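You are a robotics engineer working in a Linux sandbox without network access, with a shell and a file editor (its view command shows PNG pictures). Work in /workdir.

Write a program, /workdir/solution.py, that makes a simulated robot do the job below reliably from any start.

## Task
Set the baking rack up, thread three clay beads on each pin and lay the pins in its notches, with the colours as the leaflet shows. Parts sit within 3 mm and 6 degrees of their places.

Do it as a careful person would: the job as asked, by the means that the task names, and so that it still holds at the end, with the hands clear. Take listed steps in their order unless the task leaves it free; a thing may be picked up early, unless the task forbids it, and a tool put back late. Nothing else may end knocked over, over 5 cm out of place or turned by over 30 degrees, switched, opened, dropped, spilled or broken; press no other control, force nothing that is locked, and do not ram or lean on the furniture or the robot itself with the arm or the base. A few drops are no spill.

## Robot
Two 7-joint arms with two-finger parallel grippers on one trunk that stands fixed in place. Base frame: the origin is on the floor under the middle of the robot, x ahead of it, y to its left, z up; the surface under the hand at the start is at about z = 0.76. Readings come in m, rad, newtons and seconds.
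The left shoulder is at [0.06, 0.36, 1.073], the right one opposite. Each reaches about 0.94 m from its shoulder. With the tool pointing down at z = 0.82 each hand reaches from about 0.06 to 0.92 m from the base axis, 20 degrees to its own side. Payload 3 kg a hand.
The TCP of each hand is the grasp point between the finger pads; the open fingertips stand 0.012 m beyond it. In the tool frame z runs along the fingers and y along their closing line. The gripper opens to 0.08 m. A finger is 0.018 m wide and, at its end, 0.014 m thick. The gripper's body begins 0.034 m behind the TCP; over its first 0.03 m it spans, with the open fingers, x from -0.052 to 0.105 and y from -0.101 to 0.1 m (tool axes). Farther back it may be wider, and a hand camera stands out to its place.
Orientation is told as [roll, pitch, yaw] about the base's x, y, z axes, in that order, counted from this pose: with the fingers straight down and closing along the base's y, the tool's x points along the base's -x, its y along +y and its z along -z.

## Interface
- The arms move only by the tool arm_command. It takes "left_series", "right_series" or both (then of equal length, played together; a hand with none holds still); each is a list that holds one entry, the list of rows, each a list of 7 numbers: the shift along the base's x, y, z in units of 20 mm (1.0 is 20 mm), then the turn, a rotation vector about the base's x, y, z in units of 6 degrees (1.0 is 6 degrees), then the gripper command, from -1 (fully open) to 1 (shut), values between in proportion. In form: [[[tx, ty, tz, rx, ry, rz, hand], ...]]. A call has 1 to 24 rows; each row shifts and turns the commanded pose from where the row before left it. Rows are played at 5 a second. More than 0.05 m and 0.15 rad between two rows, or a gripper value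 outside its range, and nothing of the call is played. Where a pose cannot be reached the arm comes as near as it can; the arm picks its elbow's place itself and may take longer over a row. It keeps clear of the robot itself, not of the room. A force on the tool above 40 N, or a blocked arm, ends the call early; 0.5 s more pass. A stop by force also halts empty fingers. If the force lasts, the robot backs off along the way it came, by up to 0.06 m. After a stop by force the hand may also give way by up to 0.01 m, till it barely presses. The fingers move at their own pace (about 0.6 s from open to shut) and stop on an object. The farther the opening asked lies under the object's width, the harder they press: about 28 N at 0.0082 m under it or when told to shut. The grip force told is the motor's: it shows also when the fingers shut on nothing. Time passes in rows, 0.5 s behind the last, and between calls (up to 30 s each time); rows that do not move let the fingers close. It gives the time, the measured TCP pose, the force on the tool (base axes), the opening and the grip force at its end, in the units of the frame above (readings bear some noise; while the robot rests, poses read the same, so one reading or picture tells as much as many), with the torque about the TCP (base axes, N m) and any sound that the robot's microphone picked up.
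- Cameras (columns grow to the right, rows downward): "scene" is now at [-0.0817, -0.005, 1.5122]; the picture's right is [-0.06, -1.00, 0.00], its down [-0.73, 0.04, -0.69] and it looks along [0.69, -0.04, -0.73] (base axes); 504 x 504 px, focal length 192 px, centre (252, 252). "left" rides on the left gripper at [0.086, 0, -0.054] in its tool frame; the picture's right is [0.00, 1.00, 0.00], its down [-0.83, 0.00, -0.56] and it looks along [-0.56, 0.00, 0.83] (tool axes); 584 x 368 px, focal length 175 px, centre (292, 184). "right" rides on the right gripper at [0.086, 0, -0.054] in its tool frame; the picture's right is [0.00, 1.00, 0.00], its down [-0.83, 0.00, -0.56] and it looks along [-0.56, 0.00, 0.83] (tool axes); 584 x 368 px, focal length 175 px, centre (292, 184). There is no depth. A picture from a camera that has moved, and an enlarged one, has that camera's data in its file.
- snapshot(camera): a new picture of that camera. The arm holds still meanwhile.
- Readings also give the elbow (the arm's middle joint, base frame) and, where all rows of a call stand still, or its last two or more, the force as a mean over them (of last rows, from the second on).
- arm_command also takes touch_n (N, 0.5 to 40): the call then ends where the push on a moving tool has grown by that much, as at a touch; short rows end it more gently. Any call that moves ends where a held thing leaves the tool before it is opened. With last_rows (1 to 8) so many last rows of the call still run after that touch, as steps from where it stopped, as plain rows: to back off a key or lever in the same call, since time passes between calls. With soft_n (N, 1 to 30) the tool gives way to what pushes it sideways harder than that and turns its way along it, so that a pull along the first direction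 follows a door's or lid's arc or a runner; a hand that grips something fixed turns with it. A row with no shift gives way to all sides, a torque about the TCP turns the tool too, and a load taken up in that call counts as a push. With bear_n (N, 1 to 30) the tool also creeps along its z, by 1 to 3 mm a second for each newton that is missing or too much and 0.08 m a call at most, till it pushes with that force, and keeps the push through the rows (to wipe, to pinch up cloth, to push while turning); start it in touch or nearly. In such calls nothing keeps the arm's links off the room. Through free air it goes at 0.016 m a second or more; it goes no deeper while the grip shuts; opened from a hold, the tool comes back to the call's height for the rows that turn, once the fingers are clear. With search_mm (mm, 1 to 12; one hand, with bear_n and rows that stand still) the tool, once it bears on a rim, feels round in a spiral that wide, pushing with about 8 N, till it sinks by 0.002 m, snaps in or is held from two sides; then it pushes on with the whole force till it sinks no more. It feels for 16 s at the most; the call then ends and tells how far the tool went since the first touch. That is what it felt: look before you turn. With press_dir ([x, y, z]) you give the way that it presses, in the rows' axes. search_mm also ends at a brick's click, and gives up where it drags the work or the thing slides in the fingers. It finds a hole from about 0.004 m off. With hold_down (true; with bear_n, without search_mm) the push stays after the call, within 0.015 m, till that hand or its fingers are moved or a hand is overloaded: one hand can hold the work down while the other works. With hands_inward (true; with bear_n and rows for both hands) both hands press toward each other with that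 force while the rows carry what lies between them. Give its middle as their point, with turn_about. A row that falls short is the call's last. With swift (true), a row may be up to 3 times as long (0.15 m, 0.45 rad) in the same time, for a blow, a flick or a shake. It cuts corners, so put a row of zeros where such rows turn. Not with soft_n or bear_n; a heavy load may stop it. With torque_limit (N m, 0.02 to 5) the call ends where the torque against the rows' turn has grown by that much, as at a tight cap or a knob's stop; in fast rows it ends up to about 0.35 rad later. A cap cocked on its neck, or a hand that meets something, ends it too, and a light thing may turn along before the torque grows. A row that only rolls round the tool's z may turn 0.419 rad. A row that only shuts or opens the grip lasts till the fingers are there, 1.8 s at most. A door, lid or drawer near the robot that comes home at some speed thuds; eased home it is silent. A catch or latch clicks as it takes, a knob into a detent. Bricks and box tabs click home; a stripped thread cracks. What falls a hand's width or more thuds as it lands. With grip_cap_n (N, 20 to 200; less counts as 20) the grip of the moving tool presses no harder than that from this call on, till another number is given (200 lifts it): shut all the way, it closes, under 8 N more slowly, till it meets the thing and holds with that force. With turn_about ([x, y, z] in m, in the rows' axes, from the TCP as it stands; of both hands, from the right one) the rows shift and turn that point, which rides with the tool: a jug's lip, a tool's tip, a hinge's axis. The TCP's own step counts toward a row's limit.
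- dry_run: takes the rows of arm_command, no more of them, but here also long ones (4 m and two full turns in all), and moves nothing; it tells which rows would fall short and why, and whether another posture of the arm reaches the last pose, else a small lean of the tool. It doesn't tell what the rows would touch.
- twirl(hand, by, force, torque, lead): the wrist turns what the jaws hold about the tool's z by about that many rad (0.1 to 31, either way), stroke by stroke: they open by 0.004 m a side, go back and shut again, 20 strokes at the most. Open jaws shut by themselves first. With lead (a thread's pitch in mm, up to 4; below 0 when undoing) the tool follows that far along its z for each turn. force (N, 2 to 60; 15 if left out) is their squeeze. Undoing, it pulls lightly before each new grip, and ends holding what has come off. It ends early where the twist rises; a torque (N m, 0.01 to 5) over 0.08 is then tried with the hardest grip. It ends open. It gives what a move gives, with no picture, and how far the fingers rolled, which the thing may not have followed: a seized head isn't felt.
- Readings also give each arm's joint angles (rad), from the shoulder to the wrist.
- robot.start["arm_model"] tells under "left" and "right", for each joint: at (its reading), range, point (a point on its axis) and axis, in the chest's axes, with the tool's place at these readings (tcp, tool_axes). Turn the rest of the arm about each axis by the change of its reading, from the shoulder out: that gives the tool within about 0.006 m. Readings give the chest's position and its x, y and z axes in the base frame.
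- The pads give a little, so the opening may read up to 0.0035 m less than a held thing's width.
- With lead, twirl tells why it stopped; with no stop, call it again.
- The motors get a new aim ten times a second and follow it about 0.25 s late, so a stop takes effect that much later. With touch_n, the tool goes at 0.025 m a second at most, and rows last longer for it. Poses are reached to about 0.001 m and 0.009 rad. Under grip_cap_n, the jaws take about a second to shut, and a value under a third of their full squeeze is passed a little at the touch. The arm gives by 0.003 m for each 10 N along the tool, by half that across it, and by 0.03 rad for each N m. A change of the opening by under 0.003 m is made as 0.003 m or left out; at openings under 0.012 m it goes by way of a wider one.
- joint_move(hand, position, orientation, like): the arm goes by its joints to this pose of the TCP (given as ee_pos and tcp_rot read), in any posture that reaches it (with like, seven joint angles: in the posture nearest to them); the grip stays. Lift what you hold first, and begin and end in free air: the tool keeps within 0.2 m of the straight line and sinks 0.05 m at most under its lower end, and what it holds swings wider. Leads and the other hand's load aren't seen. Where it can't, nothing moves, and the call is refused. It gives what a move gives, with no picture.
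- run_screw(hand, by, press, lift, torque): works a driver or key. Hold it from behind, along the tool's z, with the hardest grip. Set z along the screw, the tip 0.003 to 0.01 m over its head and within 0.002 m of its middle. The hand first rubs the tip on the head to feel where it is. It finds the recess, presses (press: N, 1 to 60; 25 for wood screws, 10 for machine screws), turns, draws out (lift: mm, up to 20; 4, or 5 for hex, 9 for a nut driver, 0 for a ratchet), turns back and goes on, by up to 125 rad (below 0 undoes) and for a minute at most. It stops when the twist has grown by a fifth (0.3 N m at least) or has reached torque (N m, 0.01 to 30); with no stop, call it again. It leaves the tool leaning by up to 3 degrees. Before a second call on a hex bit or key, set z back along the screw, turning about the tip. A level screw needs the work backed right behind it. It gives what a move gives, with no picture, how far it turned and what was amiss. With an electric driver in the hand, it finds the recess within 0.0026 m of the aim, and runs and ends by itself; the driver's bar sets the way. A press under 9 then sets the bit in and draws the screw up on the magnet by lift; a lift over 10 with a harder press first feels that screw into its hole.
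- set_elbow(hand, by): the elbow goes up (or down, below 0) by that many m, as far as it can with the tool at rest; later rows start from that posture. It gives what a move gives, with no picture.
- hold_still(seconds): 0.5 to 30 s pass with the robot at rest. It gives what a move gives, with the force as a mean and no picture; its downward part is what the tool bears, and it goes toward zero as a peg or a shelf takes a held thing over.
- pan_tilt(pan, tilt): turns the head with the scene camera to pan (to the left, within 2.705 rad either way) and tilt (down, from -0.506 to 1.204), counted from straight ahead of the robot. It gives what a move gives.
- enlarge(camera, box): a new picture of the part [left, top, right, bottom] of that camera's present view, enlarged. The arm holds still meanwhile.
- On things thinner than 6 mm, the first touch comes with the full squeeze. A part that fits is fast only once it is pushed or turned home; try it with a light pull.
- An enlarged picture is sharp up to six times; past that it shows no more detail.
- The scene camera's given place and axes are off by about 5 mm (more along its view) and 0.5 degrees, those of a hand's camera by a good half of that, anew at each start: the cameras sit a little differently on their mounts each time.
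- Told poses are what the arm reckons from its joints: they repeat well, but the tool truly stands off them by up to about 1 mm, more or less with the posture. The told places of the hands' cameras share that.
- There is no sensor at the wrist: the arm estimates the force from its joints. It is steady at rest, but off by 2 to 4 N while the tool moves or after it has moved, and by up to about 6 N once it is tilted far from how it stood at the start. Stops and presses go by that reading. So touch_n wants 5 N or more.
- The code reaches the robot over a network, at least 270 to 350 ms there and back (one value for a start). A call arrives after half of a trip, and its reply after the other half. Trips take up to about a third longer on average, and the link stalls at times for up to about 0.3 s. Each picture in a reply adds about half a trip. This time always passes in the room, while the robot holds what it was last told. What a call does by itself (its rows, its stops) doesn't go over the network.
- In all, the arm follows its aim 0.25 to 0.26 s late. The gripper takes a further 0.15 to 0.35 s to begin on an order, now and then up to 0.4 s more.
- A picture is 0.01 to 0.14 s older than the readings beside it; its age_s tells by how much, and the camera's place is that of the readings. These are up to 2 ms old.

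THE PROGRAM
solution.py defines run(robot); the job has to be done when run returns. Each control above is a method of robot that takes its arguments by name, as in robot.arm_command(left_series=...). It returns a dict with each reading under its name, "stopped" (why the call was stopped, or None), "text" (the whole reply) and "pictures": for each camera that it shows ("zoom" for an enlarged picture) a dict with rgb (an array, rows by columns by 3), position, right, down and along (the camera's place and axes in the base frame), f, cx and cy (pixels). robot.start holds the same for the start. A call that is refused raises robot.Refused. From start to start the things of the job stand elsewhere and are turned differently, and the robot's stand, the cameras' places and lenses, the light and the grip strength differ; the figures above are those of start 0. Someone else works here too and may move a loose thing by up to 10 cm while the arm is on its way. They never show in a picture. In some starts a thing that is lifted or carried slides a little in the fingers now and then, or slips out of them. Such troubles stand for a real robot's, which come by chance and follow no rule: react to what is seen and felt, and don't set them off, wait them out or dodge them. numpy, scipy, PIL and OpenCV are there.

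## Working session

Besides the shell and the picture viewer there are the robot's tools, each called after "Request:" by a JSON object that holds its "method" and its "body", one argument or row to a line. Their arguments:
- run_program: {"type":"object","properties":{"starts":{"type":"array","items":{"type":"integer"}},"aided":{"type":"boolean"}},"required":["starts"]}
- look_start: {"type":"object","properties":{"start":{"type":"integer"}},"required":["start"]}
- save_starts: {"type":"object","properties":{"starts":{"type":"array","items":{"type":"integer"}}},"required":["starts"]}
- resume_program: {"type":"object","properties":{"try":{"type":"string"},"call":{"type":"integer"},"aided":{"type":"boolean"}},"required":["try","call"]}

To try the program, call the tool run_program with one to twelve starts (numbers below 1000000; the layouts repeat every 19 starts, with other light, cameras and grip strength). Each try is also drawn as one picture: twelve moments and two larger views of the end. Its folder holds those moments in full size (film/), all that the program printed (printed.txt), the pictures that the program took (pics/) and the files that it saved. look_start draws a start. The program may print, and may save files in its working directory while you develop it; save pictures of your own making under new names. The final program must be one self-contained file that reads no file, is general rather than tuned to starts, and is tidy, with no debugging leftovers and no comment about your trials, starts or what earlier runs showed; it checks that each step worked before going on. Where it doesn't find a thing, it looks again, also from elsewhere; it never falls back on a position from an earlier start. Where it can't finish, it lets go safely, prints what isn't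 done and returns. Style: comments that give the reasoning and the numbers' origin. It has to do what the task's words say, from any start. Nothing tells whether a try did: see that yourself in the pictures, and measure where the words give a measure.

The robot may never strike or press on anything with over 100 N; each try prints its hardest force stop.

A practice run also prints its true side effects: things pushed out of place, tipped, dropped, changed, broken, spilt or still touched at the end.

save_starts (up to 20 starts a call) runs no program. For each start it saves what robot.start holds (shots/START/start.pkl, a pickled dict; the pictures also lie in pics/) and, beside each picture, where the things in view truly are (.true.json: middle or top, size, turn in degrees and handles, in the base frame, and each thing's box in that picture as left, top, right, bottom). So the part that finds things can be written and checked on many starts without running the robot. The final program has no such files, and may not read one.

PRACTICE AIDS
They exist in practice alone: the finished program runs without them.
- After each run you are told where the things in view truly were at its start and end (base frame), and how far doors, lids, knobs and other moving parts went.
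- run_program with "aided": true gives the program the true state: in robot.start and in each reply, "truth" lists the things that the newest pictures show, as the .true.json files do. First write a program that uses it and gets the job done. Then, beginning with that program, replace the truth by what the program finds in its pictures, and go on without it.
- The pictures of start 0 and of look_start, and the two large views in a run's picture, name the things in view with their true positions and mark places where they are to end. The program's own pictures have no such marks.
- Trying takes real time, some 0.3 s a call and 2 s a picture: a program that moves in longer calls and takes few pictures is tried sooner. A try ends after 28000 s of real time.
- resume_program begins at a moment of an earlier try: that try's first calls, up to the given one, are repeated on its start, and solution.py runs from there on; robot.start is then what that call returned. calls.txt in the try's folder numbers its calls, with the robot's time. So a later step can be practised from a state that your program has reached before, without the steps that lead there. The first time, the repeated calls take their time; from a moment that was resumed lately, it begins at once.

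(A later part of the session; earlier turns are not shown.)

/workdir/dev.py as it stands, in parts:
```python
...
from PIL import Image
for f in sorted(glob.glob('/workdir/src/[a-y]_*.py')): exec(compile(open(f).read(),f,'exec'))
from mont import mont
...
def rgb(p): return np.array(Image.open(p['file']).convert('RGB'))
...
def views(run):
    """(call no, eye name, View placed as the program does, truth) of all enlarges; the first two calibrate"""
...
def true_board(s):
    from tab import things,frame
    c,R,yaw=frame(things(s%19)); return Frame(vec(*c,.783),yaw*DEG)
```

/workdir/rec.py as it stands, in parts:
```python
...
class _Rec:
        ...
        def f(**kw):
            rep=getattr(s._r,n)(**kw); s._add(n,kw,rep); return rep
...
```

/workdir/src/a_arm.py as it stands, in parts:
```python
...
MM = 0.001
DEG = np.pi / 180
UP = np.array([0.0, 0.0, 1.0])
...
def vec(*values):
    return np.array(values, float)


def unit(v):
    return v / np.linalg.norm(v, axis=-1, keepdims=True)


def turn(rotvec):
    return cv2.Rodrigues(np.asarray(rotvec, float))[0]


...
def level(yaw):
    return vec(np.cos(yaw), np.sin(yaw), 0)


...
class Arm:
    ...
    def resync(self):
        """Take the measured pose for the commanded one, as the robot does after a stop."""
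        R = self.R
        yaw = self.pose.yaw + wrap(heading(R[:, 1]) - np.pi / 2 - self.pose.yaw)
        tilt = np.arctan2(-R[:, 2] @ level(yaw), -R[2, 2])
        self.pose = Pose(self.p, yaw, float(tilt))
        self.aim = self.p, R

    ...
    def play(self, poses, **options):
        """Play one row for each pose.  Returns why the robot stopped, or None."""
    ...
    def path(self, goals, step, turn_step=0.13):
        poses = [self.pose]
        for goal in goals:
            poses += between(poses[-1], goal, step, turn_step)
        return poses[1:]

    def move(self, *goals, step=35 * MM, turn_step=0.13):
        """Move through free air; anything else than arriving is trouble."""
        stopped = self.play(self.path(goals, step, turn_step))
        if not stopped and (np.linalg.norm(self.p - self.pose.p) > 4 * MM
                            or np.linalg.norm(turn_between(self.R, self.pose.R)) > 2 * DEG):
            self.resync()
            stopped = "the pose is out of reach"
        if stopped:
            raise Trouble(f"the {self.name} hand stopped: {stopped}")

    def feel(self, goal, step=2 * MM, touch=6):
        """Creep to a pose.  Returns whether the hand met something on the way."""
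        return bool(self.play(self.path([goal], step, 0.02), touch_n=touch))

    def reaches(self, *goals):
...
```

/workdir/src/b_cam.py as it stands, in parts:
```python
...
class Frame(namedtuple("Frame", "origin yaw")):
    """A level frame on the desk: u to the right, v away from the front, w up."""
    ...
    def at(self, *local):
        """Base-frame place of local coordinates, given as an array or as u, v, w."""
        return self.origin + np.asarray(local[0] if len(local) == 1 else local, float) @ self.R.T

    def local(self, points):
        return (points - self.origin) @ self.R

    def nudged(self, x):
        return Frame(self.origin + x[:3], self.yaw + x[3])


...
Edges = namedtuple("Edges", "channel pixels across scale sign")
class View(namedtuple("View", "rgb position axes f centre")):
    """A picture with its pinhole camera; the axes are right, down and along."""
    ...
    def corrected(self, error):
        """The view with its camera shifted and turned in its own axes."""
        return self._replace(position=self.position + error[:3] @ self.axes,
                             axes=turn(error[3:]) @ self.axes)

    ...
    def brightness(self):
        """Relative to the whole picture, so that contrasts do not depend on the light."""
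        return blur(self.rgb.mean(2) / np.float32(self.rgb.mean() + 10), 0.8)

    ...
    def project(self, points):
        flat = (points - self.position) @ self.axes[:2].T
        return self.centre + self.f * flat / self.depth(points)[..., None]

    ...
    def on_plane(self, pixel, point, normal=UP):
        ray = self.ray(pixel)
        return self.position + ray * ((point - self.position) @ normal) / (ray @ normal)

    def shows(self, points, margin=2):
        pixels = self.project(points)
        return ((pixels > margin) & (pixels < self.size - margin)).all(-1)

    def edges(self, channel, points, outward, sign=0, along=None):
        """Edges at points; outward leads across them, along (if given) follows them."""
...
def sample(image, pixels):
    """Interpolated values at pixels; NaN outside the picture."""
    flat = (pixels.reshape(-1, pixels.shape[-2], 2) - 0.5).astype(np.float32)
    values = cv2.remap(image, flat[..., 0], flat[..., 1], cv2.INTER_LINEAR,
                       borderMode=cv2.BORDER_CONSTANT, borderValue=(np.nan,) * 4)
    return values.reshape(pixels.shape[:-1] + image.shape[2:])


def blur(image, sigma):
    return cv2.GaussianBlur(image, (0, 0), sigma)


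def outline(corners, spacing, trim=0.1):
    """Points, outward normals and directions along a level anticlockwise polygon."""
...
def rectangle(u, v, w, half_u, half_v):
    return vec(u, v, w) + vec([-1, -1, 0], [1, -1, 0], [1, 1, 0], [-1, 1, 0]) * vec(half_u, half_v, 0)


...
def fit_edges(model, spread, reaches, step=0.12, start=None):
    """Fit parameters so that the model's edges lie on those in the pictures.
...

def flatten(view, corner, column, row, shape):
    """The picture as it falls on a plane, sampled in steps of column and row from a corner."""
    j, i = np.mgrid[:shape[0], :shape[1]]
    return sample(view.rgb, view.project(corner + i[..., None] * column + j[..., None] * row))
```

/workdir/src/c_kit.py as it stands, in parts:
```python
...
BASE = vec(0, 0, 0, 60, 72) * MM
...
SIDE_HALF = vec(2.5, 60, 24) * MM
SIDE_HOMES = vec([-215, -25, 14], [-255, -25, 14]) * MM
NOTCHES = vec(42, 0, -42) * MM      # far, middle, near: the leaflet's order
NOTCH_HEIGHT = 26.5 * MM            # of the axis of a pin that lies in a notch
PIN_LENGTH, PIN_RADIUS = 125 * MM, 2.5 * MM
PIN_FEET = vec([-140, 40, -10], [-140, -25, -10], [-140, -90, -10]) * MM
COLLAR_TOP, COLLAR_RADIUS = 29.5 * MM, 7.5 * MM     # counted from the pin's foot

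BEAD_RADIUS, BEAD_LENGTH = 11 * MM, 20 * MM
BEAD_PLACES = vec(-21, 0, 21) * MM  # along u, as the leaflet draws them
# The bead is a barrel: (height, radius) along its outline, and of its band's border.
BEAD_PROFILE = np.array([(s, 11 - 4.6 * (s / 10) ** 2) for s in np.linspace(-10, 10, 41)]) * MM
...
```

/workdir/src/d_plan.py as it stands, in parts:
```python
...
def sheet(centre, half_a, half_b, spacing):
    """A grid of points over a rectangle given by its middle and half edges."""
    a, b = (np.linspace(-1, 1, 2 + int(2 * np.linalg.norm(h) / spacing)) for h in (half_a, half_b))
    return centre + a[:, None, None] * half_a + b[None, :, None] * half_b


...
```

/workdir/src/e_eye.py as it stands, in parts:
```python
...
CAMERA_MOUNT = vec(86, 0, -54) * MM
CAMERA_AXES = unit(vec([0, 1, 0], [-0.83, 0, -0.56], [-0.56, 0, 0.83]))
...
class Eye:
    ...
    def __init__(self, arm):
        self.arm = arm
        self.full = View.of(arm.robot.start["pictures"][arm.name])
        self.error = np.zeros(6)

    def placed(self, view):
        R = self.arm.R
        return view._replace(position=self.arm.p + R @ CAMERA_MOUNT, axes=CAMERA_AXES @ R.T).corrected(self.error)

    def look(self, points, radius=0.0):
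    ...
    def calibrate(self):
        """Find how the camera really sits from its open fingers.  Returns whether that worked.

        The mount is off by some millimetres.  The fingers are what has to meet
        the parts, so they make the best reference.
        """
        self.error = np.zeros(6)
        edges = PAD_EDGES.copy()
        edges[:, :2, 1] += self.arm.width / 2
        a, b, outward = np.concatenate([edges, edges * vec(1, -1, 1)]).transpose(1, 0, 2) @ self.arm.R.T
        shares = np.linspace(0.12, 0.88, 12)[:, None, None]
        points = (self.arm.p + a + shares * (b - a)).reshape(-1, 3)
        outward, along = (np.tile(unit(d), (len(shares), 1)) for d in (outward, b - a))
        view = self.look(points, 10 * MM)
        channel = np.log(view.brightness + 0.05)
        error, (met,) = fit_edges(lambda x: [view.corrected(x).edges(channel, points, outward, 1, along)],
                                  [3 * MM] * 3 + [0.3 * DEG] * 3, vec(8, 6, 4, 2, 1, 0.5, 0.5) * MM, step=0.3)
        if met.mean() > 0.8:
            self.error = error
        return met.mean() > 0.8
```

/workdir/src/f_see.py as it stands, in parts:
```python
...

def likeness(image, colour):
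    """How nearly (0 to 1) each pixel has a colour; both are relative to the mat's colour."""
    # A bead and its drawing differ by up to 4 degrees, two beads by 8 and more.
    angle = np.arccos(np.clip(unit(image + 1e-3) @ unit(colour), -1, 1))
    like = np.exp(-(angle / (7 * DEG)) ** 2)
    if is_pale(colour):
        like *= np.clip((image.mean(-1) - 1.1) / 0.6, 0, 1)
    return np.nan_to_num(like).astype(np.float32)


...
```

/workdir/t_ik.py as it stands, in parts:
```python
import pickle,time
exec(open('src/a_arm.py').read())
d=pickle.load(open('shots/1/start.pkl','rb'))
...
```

View /workdir/v/a.png

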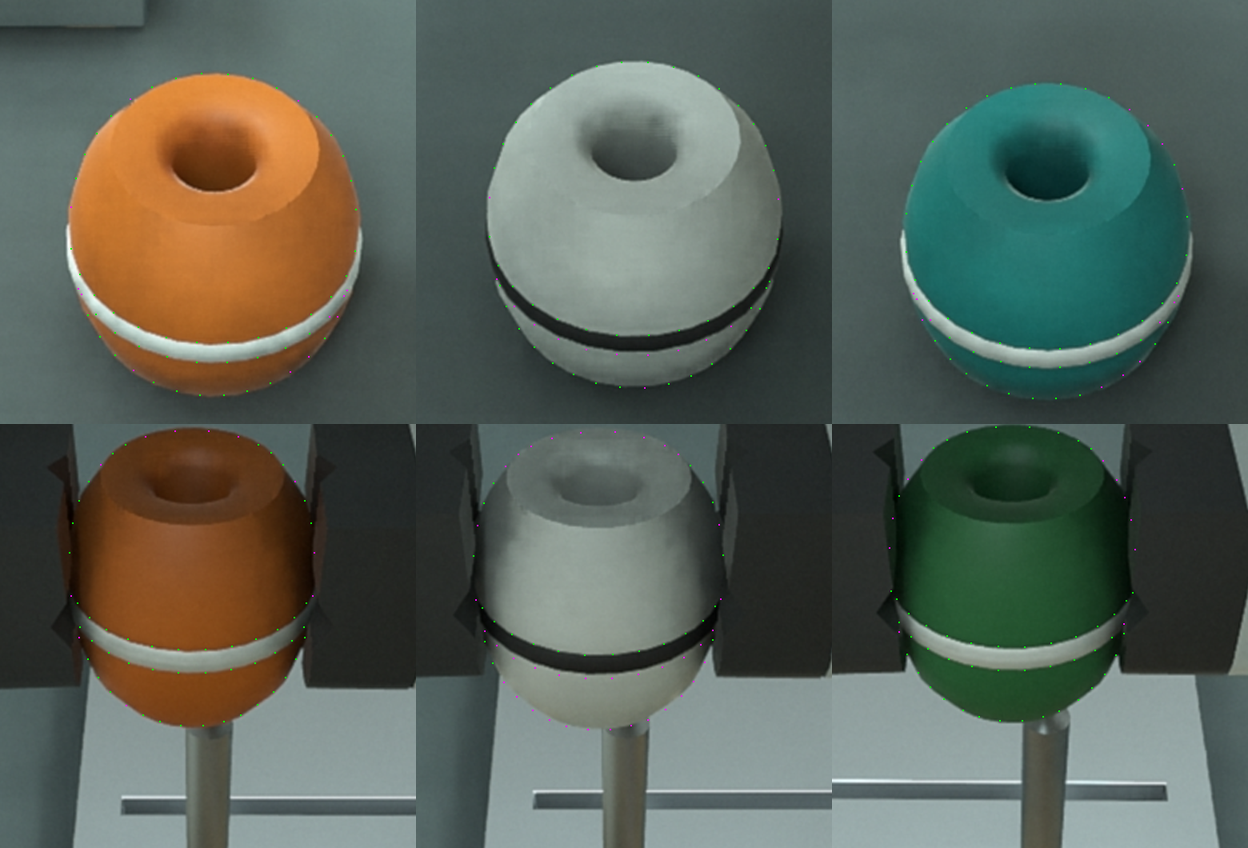

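```bash
cd /workdir && python3 - <<'E'
s=open('src/c_kit.py').read()
s=s[:s.index('# The bead is a barrel')]+'''# Outlines of the round parts as (height, radius); a pin's tip is at height 0.
BEAD_PROFILE = np.array([(s, 11 - 3.3 * (s / 10) ** 2) for s in np.linspace(-10, 10, 41)]) * MM
TIP_PROFILE = vec([0, 1.3], [-1.6, 2.5]) * MM
COLLAR_PROFILE = vec([0, 7.5], [-2.3, 7.5]) * MM
BAND_RADIUS, BAND_HALF = 10.9 * MM, 0.7 * MM    # the raised ring round a bead's waist

# The leaflet is a card folded like a tent.  Its frame has its origin in the
# middle of the view from above, which is drawn at a scale of 0.73.
LEAFLET_SLOPE = vec(0, np.cos(60 * DEG), np.sin(60 * DEG))
LEAFLET_SCALE = 0.73
LEAFLET_HOME = vec(112, 185, 34.5) * MM     # give or take 7 cm to the sides
LEAFLET_MIDDLE = vec(-127 * MM, 0, 0) + 87 * MM * LEAFLET_SLOPE
LEAFLET_HALF = vec(210, 153) * MM
'''
s=s.replace('''COLLAR_TOP, COLLAR_RADIUS = 29.5 * MM, 7.5 * MM     # counted from the pin's foot''','''COLLAR_TOP = 29.5 * MM              # counted from the pin's foot''')
s=s.replace('''NOTCHES =''','''SIDE_TEETH = vec([-60, -50], [-34, -8], [8, 34], [50, 60]) * MM     # the top edge between notches
NOTCHES =''')
open('src/c_kit.py','w').write(s)

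s=open('src/b_cam.py').read()
s=s.replace('''

def flatten(''','''

def best_fit(model, spread, reaches, starts, step=0.3):
    """Fit from each start and keep the result that meets most edges.

    Returns the parameters and the share of the points met in each Edges.
    """
    fits = [fit_edges(model, spread, reaches, step, start) for start in starts]
    x, met = max(fits, key=lambda fit: np.concatenate(fit[1]).sum())
    return x, np.array([m.mean() for m in met])


def flatten(''')
open('src/b_cam.py','w').write(s)

s=open('src/e_eye.py').read()
s=s.replace('''        self.error = np.zeros(6)

    def placed(self, view):
        R = self.arm.R
        return view._replace(position=self.arm.p + R @ CAMERA_MOUNT, axes=CAMERA_AXES @ R.T).corrected(self.error)
''','''        self.error, self.grey = np.zeros(6), np.ones(3, np.float32)

    def placed(self, view):
        R = self.arm.R
        return View(view.rgb / self.grey, self.arm.p + R @ CAMERA_MOUNT, CAMERA_AXES @ R.T,
                    view.f, view.centre).corrected(self.error)
''')
s=s.replace('''        the parts, so they make the best reference.
        """
        self.error = np.zeros(6)
''','''        the parts, so they make the best reference.  They also serve as a grey
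        card, which makes the colours of the two cameras comparable.
        """
        self.error, self.grey = np.zeros(6), np.ones(3, np.float32)
''')
s=s.replace('''        if met.mean() > 0.8:
            self.error = error
        return met.mean() > 0.8
''','''        if met.mean() < 0.8:
            return False
        plastic = [(10.9 * MM, sign * (self.arm.width / 2 + 10.5 * MM), z * MM) for sign in (-1, 1) for z in range(-4, 6)]
        grey = np.nanmedian(sample(view.rgb, view.corrected(error).project(self.arm.p + plastic @ self.arm.R.T)), 0)
        self.error, self.grey = error, grey / grey.mean()
        return True
''')
open('src/e_eye.py','w').write(s)

s=open('src/f_see.py').read()
s=s[:s.index('def likeness')]+'''def read_leaflet(view, board):
    """The leaflet's frame and the colours of its beads (far to near, left to right), or None."""
    # The view from above is the only level grid of coloured discs on the card.
    cell, shape = 1 * MM, (170, 260)
    column, row = board.R[:, 0] * cell, board.R @ LEAFLET_SLOPE * cell
    corner = board.at(LEAFLET_HOME) - shape[1] / 2 * column - shape[0] / 2 * row
    coloured = blur(np.float32(hue_distance(flatten(view, corner, column, row, shape), np.ones(3)) > 9 * DEG), 2.5)
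    grid = LEAFLET_SCALE * np.array([(v, u) for v in NOTCHES for u in BEAD_PLACES])

    def shifted(offsets):
        return np.array([ndimage.shift(coloured, -offset / cell, order=0) for offset in offsets])

    # One bead is white, so the palest disc does not count.
    match = np.sort(shifted(grid), 0)[1:].mean(0) - 3 * shifted((grid[:6] + grid[3:]) / 2).mean(0)
    j, i = np.unravel_index(blur(match, 2).argmax(), shape)
    guess = Frame(view.on_plane(view.project(corner + i * column + j * row), board.at(LEAFLET_HOME)), board.yaw)

    drawing = LEAFLET_SCALE * np.array([vec(1, 0, 0), LEAFLET_SLOPE, vec(0, 0, 0)])
    points, outward, along = outline(rectangle(*BASE), 8 * MM) @ drawing
    channel = view.brightness

    def model(x):
        frame = guess.nudged(x)
        return [view.edges(channel, frame.at(points), outward @ frame.R.T, 1, along @ frame.R.T)]

    x, (met,) = fit_edges(model, [5 * MM, 5 * MM, 1 * MM, 4 * DEG], vec(5, 4, 3, 2, 1.5) * MM)
    if match[j, i] < 0.4 or met.mean() < 0.6:
        return None
    frame = guess.nudged(x)
    # Each disc is read left and right of its band.
    spots = vec([-6, -3, 0], [-6, 3, 0], [-4, 0, 0], [4, 0, 0], [6, -3, 0], [6, 3, 0]) * MM
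    spots = (np.c_[grid[:, ::-1], np.zeros(9)][:, None] + spots) @ drawing
    return frame, np.median(sample(blur(view.rgb, 1), view.project(frame.at(spots))), 1).reshape(3, 3, 3)


def hue_distance(image, colour):
    """The angle between colours, which light and shade hardly change."""
    return np.arccos(np.clip(unit(image + 1e-3) @ unit(colour), -1, 1))


def is_pale(colour):
    return hue_distance(np.ones(3), colour) < 8 * DEG


def spot_bead(view, colour, middle, half, allowed=None):
    """The most bead-like spot of a colour in a level square: its score (1 at best) and place."""
    cell = 1.5 * MM
    n = int(half / cell) + 14
    corner = middle - vec(n, n, 0) * cell
    image = flatten(view, corner, vec(cell, 0, 0), vec(0, cell, 0), (2 * n + 1,) * 2)
    # A bead and its drawing differ by up to 4 degrees, two beads by 8 and more.
    like = np.exp(-(hue_distance(image, colour) / (7 * DEG)) ** 2)
    if is_pale(colour):
        # White has the mat's hue and differs from it only in brightness.
        light = np.nan_to_num(image.mean(2), nan=view.rgb.mean())
        around = cv2.medianBlur(np.uint8(np.clip(light, 1, 255)), 37)
        like *= np.clip((light / around - 1.1) / 0.4, 0, 1)
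    distance = np.hypot(*np.mgrid[-12:13, -12:13]) * cell / BEAD_RADIUS
    disc, ring = distance < 1, (distance > 1.25) & (distance < 1.65)
    score = cv2.filter2D(np.float32(np.nan_to_num(like)), -1, np.float32(disc / disc.sum() - 1.5 * ring / ring.sum()))
    rows, columns = np.mgrid[:2 * n + 1, :2 * n + 1]
    places = corner + cell * np.dstack([columns, rows, 0 * rows])
    usable = view.shows(places, 6) & (np.abs(places - middle).max(2) <= half)
    score[~(usable if allowed is None else usable & allowed(places))] = -1
    best = np.unravel_index(blur(score, 1).argmax(), score.shape)
    return float(score[best]), places[best]


def across(axis):
    """Two unit directions at right angles to an axis, as rows."""
    first = unit(np.cross(axis, UP if abs(axis[2]) < 0.7 else vec(1, 0, 0)))
    return np.array([first, np.cross(axis, first)])


def silhouette(view, channel, centre, axis, profile, angles):
    """The outline of a convex body of revolution, whose profile lists (height, radius).

    Angles count round the line of sight from the side to which the axis points.
    """
    sight = centre - view.position
    lean = profile[:, 1].max() / np.linalg.norm(sight)
    sight = unit(sight)
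    first = unit(axis - (axis @ sight) * sight + 1e-9)
    outward = np.cos(angles)[:, None] * first + np.sin(angles)[:, None] * np.cross(sight, first)
    # The outline is where a plane through the camera touches the body.
    normal = unit(outward - lean * sight)
    height = normal @ axis
    radial = normal - height[:, None] * axis
    touch = profile[(np.c_[height, np.linalg.norm(radial, axis=1)] @ profile.T).argmax(1)]
    points = centre + touch[:, :1] * axis + touch[:, 1:] * unit(radial)
    return view.edges(channel, points, outward, 0, np.cross(normal, points - view.position))


def shaft(view, channel, start, end):
    """The two outlines of a stretch of pin."""
    side = np.repeat([1, -1], 12)[:, None] * unit(np.cross(end - start, start - view.position))
    points = np.tile(np.linspace(start, end, 12), (2, 1)) + PIN_RADIUS * side
    return view.edges(channel, points, side, 0, np.tile(end - start, (24, 1)))


def band(view, channel, centre, axis):
    """The two borders of the near part of the ring round a bead's waist."""
    toward = view.position - centre
    front = unit(toward - (toward @ axis) * axis + 1e-9)
    angles = np.tile(np.linspace(-65, 65, 14) * DEG, 2)[:, None]
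    radial = np.cos(angles) * front + np.sin(angles) * np.cross(axis, front)
    along = np.cross(axis, radial)
    side = np.repeat([1, -1], 14)[:, None] * unit(np.cross(along, toward))
    return view.edges(channel, centre + BAND_RADIUS * radial + BAND_HALF * side, side, -1, along)


def band_channel(colours, colour):
    """Highest on a bead's band: white on a coloured bead, black on a white one."""
    return colours.min(2) * (-1 if is_pale(colour) else 1)


def has_colour(view, centre, colour, others):
    """Whether the bead at a place is nearer to this colour than to any of the others."""
    spots = sheet(centre, *(6.5 * MM * across(unit(centre - view.position))), 1.5 * MM).reshape(-1, 3)
    seen = np.nanmedian(sample(view.rgb, view.project(spots)), 0)
    return bool(hue_distance(seen, colour) <= min(hue_distance(others, seen).min() + 1 * DEG, 12 * DEG))


def fit_bead(view, colour, guesses, doubt, sway=10 * DEG):
    """A bead's centre and axis near one of the guesses (centre, axis), or None.

    doubt holds as rows how far and in which directions the centre may be off.
    """
    colours = view.colours
    channel = band_channel(colours, colour)
    fits = []
    for centre, axis in guesses:
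        def placed(x):
            return centre + x[:3] @ doubt, unit(axis + x[3:] @ across(axis))

        def model(x):
            return [silhouette(view, colours, *placed(x), BEAD_PROFILE, np.arange(5, 360, 10) * DEG),
                    band(view, channel, *placed(x))]

        x, met = best_fit(model, [1, 1, 1, sway, sway], vec(3, 2, 1.2, 0.7, 0.5) * MM, [None])
        fits.append((met.sum(), met.min(), placed(x)))
    total, least, found = max(fits, key=lambda fit: fit[0])
    dbg('   bead fit', [round(f[0], 2) for f in fits], round(least, 2))
    return found if total > 1.0 and least > 0.3 else None


def fit_standing_pin(views, foot, bare):
    """The tip of a pin that stands in the block with its top bare for some length, or None."""
    channels = [view.colours for view in views]

    def model(x):
        tip = foot + PIN_LENGTH * UP + x[:3]
        axis = unit(tip - foot - vec(*x[3:], 0))
        return [edges for view, channel in zip(views, channels) for edges in (
            shaft(view, channel, tip - 3 * MM * axis, tip - min(bare, 45 * MM) * axis),
            silhouette(view, channel, tip, axis, TIP_PROFILE, np.linspace(-70, 70, 12) * DEG))]

    # The pin leans by up to 2 degrees in its hole, which moves the tip by 4 mm.
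    starts = [vec(x, y, 0, 0, 0) * MM for x in (-4, 0, 4) for y in (-4, 0, 4)]
    x, met = best_fit(model, vec(5, 5, 0.8, 2, 2) * MM, vec(2.5, 1.5, 0.8, 0.5) * MM, starts, 0.2)
    dbg('   pin fit', (x / MM).round(1), met.round(2))
    return foot + PIN_LENGTH * UP + x[:3] if met[-2] > 0.45 and met[1::2].max() > 0.4 else None


def fit_side(view, centre, yaw, doubt):
    """A side's centre, yaw and pitch near a guess, or None; doubt is for u, v, w, yaw and pitch."""
    half_u, half_v, half_w = SIDE_HALF
    teeth = [outline(rectangle(0, (a + b) / 2, half_w, half_u, (b - a) / 2), 3 * MM, 0.2) for a, b in SIDE_TEETH]
    near = np.sign(level(yaw + np.pi / 2) @ (view.position - centre))
    upright = [[(sign * half_u, near * half_v, w), (sign, 0, 0), UP] for sign in (-1, 1) for w in np.arange(-8, 23, 3) * MM]
    points, outward, along = np.concatenate(teeth + [np.array(upright).transpose(1, 0, 2)], 1)
    colours = view.colours

    def model(x):
        R = turn(UP * (yaw + x[3])) @ turn(vec(x[4], 0, 0))
        return [view.edges(colours, Frame(centre, yaw).at(x[:3]) + points @ R.T, outward @ R.T, 0, along @ R.T)]

    starts = [vec(u, v, 0, 0, 0) * doubt for u in (-1, 0, 1) for v in (-1, 0, 1)]
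    x, (met,) = best_fit(model, doubt, vec(2, 1.5, 0.8, 0.5) * MM, starts, 0.2)
    dbg('   side fit', (x / MM).round(1), met.round(2))
    return (Frame(centre, yaw).at(x[:3]), yaw + x[3], x[4]) if met > 0.3 else None


# A pin with its beads: its middle, its direction toward the tip, and where the beads sit along it.
Skewer = namedtuple("Skewer", "middle axis beads")
STACKED = COLLAR_TOP - PIN_LENGTH / 2 + BEAD_LENGTH * vec(0.5, 1.5, 2.5)


def fit_skewer(view, colours, guess, doubt, slide):
    """A level pin with its three beads near a guess, or None; the beads may be off by slide."""
    image = view.colours
    channels = [band_channel(image, colour) for colour in colours]
    flanks = np.r_[np.arange(55, 130, 10), np.arange(235, 310, 10)] * DEG
    ends = np.linspace(-60, 60, 8) * DEG

    def placed(x):
        middle = guess.middle + x[:3] @ np.r_[[guess.axis], across(guess.axis)]
        return Skewer(middle, unit(guess.axis + x[3:5] @ across(guess.axis)), guess.beads + x[5] + x[6:])

    def model(x):
        middle, axis, beads = placed(x)
        foot, tip = middle + PIN_LENGTH / 2 * np.outer([-1, 1], axis)
        # The hole is 1.4 mm wider than the pin, so a bead hangs a little low.
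        centres = middle + beads[:, None] * axis - 0.7 * MM * UP
        return ([band(view, channel, centre, axis) for channel, centre in zip(channels, centres)]
                + [silhouette(view, image, centre, axis, BEAD_PROFILE, flanks) for centre in centres]
                + [shaft(view, image, foot + 3 * MM * axis, foot + 20 * MM * axis),
                   shaft(view, image, tip - 3 * MM * axis, tip - 28 * MM * axis),
                   silhouette(view, image, foot, -axis, TIP_PROFILE, ends),
                   silhouette(view, image, tip, axis, TIP_PROFILE, ends),
                   silhouette(view, image, foot + COLLAR_TOP * axis, axis, COLLAR_PROFILE, ends + np.pi)])

    spread = [doubt] * 3 + [doubt / 0.04] * 2 + [slide] + [slide / 3] * 3
    starts = [np.r_[a, np.zeros(4), b - a, np.zeros(3)] for a in doubt * vec(-1, 0, 1) for b in (a, a + 2 * slide)]
    x, met = best_fit(model, spread, vec(4, 2.5, 1.5, 0.8, 0.5) * MM, starts, 0.25)
    dbg('   skewer fit', (x / MM).round(1), met.round(1))
    return placed(x) if met[:3].min() > 0.4 else None
'''
open('src/f_see.py','w').write(s)

s=open('src/a_arm.py').read()
s=s.replace('''    def move(self, *goals, step=35 * MM, turn_step=0.13):
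        """Move through free air; anything else than arriving is trouble."""
        stopped = self.play(self.path(goals, step, turn_step))
''','''    def move(self, *goals, step=40 * MM, turn_step=0.13):
        """Move through free air; anything else than arriving is trouble."""
        # A last row that stands still lets the arm settle before it is read.
        stopped = self.play(self.path(goals + goals[-1:], step, turn_step))
''')
s=s.replace('''    def feel(self, goal''','''    def settle(self, goal):
        """Arrive more exactly: a long move ends up to 1.5 mm off, which a short one can make good."""
        for _ in range(3):
            self.resync()
            self.move(goal, step=10 * MM, turn_step=0.05)
            if np.linalg.norm(self.p - goal.p) < 0.4 * MM:
                break

    def feel(self, goal''')
s=s.replace('''        return bool(self.play(self.path([goal], step, 0.02), touch_n=touch))
''','''        return bool(self.play(self.path([goal], step, 0.02), touch_n=touch))
''')
open('src/a_arm.py','w').write(s)
E
cat > src/0_dbg.py <<'E'
def dbg(*a): print(*a)
E
sed -i "s#glob.glob('/workdir/src/\[a-y\]_\*.py')#glob.glob('/workdir/src/[0a-y]_*.py')#" dev.py
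cat > t_survey.py <<'E'
from dev import *
for s in (0,2,3,5):
    S=views(f'runs/015_start{s}'); b=true_board(s); v=S[3].view
    T=[t for sh in S for t in sh.truth if 'leaflet' in t['name']][0]
    lf=Frame(vec(*T['centre'][:2],.76),T['yaw']*DEG)
    t=time.time(); f,C=read_leaflet(v,b); print(s,(lf.local(f.origin)*1e3).round(1),round((f.yaw-lf.yaw)/DEG,1),'%.2f s'%(time.time()-t),(hue_distance(C,np.ones(3))/DEG).round().ravel())
    P=np.array([t['centre'] for sh in S for t in sh.truth if t['name']=='clay bead'])
    t=time.time()
    for c in C.reshape(9,3):
        R=[]
        for sh,(u,w) in zip(S[4:],((-.2,.055),(-.2,-.165),(.045,-.165),(.045,.055),(.29,.055),(.29,-.165))):
            sc,p=spot_bead(sh.view,c,b.at(u,w,-.006),.18,lambda q:b.local(q)[...,1]<.16)
            R.append((sc,np.linalg.norm((P-p)[:,:2],axis=1).min()))
        print(end='%.2f(%d)/%.2f '%(*(max([r for r in R if r[1]<.012]+[(0,0)])*vec(1,1e3)),max([r[0] for r in R if r[1]>=.012]+[0])))
    print('%.1f s'%(time.time()-t))
E
python3 t_survey.py
```

```text
0 [127.  -61.7  59.7] -0.4 0.02 s [ 2.  9.  5.  2.  3.  2.  6. 24.  4.]
0.88(1)/0.58 0.42(1)/0.11 0.77(1)/0.45 0.91(1)/0.58 0.88(1)/0.54 0.69(1)/0.47 0.72(1)/0.45 0.63(2)/0.02 0.88(1)/0.54 0.9 s
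2 [127.2 -62.9  59.5] -0.1 0.02 s [ 1.  8.  3.  1.  2.  2.  3. 22.  2.]
0.83(1)/0.61 0.77(2)/0.28 0.81(1)/0.54 0.84(1)/0.58 0.84(1)/0.55 0.67(1)/0.58 0.82(1)/0.55 0.55(3)/0.04 0.81(1)/0.53 0.9 s
3 [126.5 -64.3  59.4] -0.2 0.02 s [ 0.  7.  4.  0.  2.  3.  3. 23.  2.]
0.80(0)/0.58 0.77(0)/0.23 0.73(0)/0.43 0.77(0)/0.59 0.81(0)/0.50 0.53(0)/0.50 0.83(0)/0.49 0.55(1)/0.25 0.80(0)/0.50 1.0 s
5 [124.  -64.3  59.2] -0.2 0.02 s [ 2.  8.  5.  1.  3.  2.  4. 24.  3.]
0.82(4)/0.80 0.59(1)/0.19 0.66(4)/0.50 0.82(4)/0.82 0.81(4)/0.73 0.67(4)/0.75 0.77(4)/0.63 0.66(3)/0.05 0.79(4)/0.68 0.9 s
```

```bash
cd /workdir && python3 - <<'E'
s=open('src/f_see.py').read()
s=s.replace("grid = LEAFLET_SCALE * np.array([(v, u) for v in NOTCHES for u in BEAD_PLACES])","grid = np.array([(u, v, 0) for v in NOTCHES for u in BEAD_PLACES])")
s=s.replace("ndimage.shift(coloured, -offset / cell, order=0) for offset in offsets","ndimage.shift(coloured, -offset[1::-1] * LEAFLET_SCALE / cell, order=0) for offset in offsets")
s=s.replace("spots = (np.c_[grid[:, ::-1], np.zeros(9)][:, None] + spots) @ drawing","spots = (grid[:, None] + spots) @ drawing")
open('src/f_see.py','w').write(s)
s=open('src/c_kit.py').read()
s=s.replace("vec(112, 185, 34.5)","vec(112, 183, 35.5)")
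open('src/c_kit.py','w').write(s)
E
python3 t_survey.py
```

```text
0 [127.  -61.7  59.7] -0.4 0.02 s [14. 13. 31. 23.  3. 21. 33. 28. 18.]
0.77(1)/0.01 0.34(1)/0.13 0.62(1)/0.12 0.68(1)/0.00 0.88(1)/0.54 0.69(2)/0.00 0.65(1)/0.01 0.72(2)/0.01 0.64(0)/0.00 0.9 s
2 [127.2 -63.   59.5] -0.1 0.02 s [15. 11. 30. 23.  2. 21. 32. 27. 18.]
0.82(2)/0.01 0.84(2)/0.13 0.70(1)/0.03 0.66(2)/0.00 0.84(1)/0.55 0.64(2)/0.00 0.60(2)/0.01 0.70(3)/0.01 0.60(1)/0.00 0.8 s
3 [126.5 -64.4  59.4] -0.2 0.02 s [15. 11. 30. 24.  2. 21. 32. 27. 19.]
0.75(1)/0.01 0.79(3)/0.09 0.51(1)/0.01 0.70(2)/0.00 0.81(0)/0.50 0.73(2)/0.00 0.61(2)/0.07 0.59(2)/0.37 0.64(1)/0.00 0.8 s
5 [124.  -64.3  59.2] -0.2 0.02 s [14. 12. 30. 22.  3. 19. 32. 27. 17.]
0.78(3)/0.01 0.70(1)/0.15 0.60(3)/0.01 0.63(2)/0.00 0.81(4)/0.73 0.78(1)/0.00 0.75(2)/0.00 0.61(1)/0.02 0.70(0)/0.00 0.9 s
```

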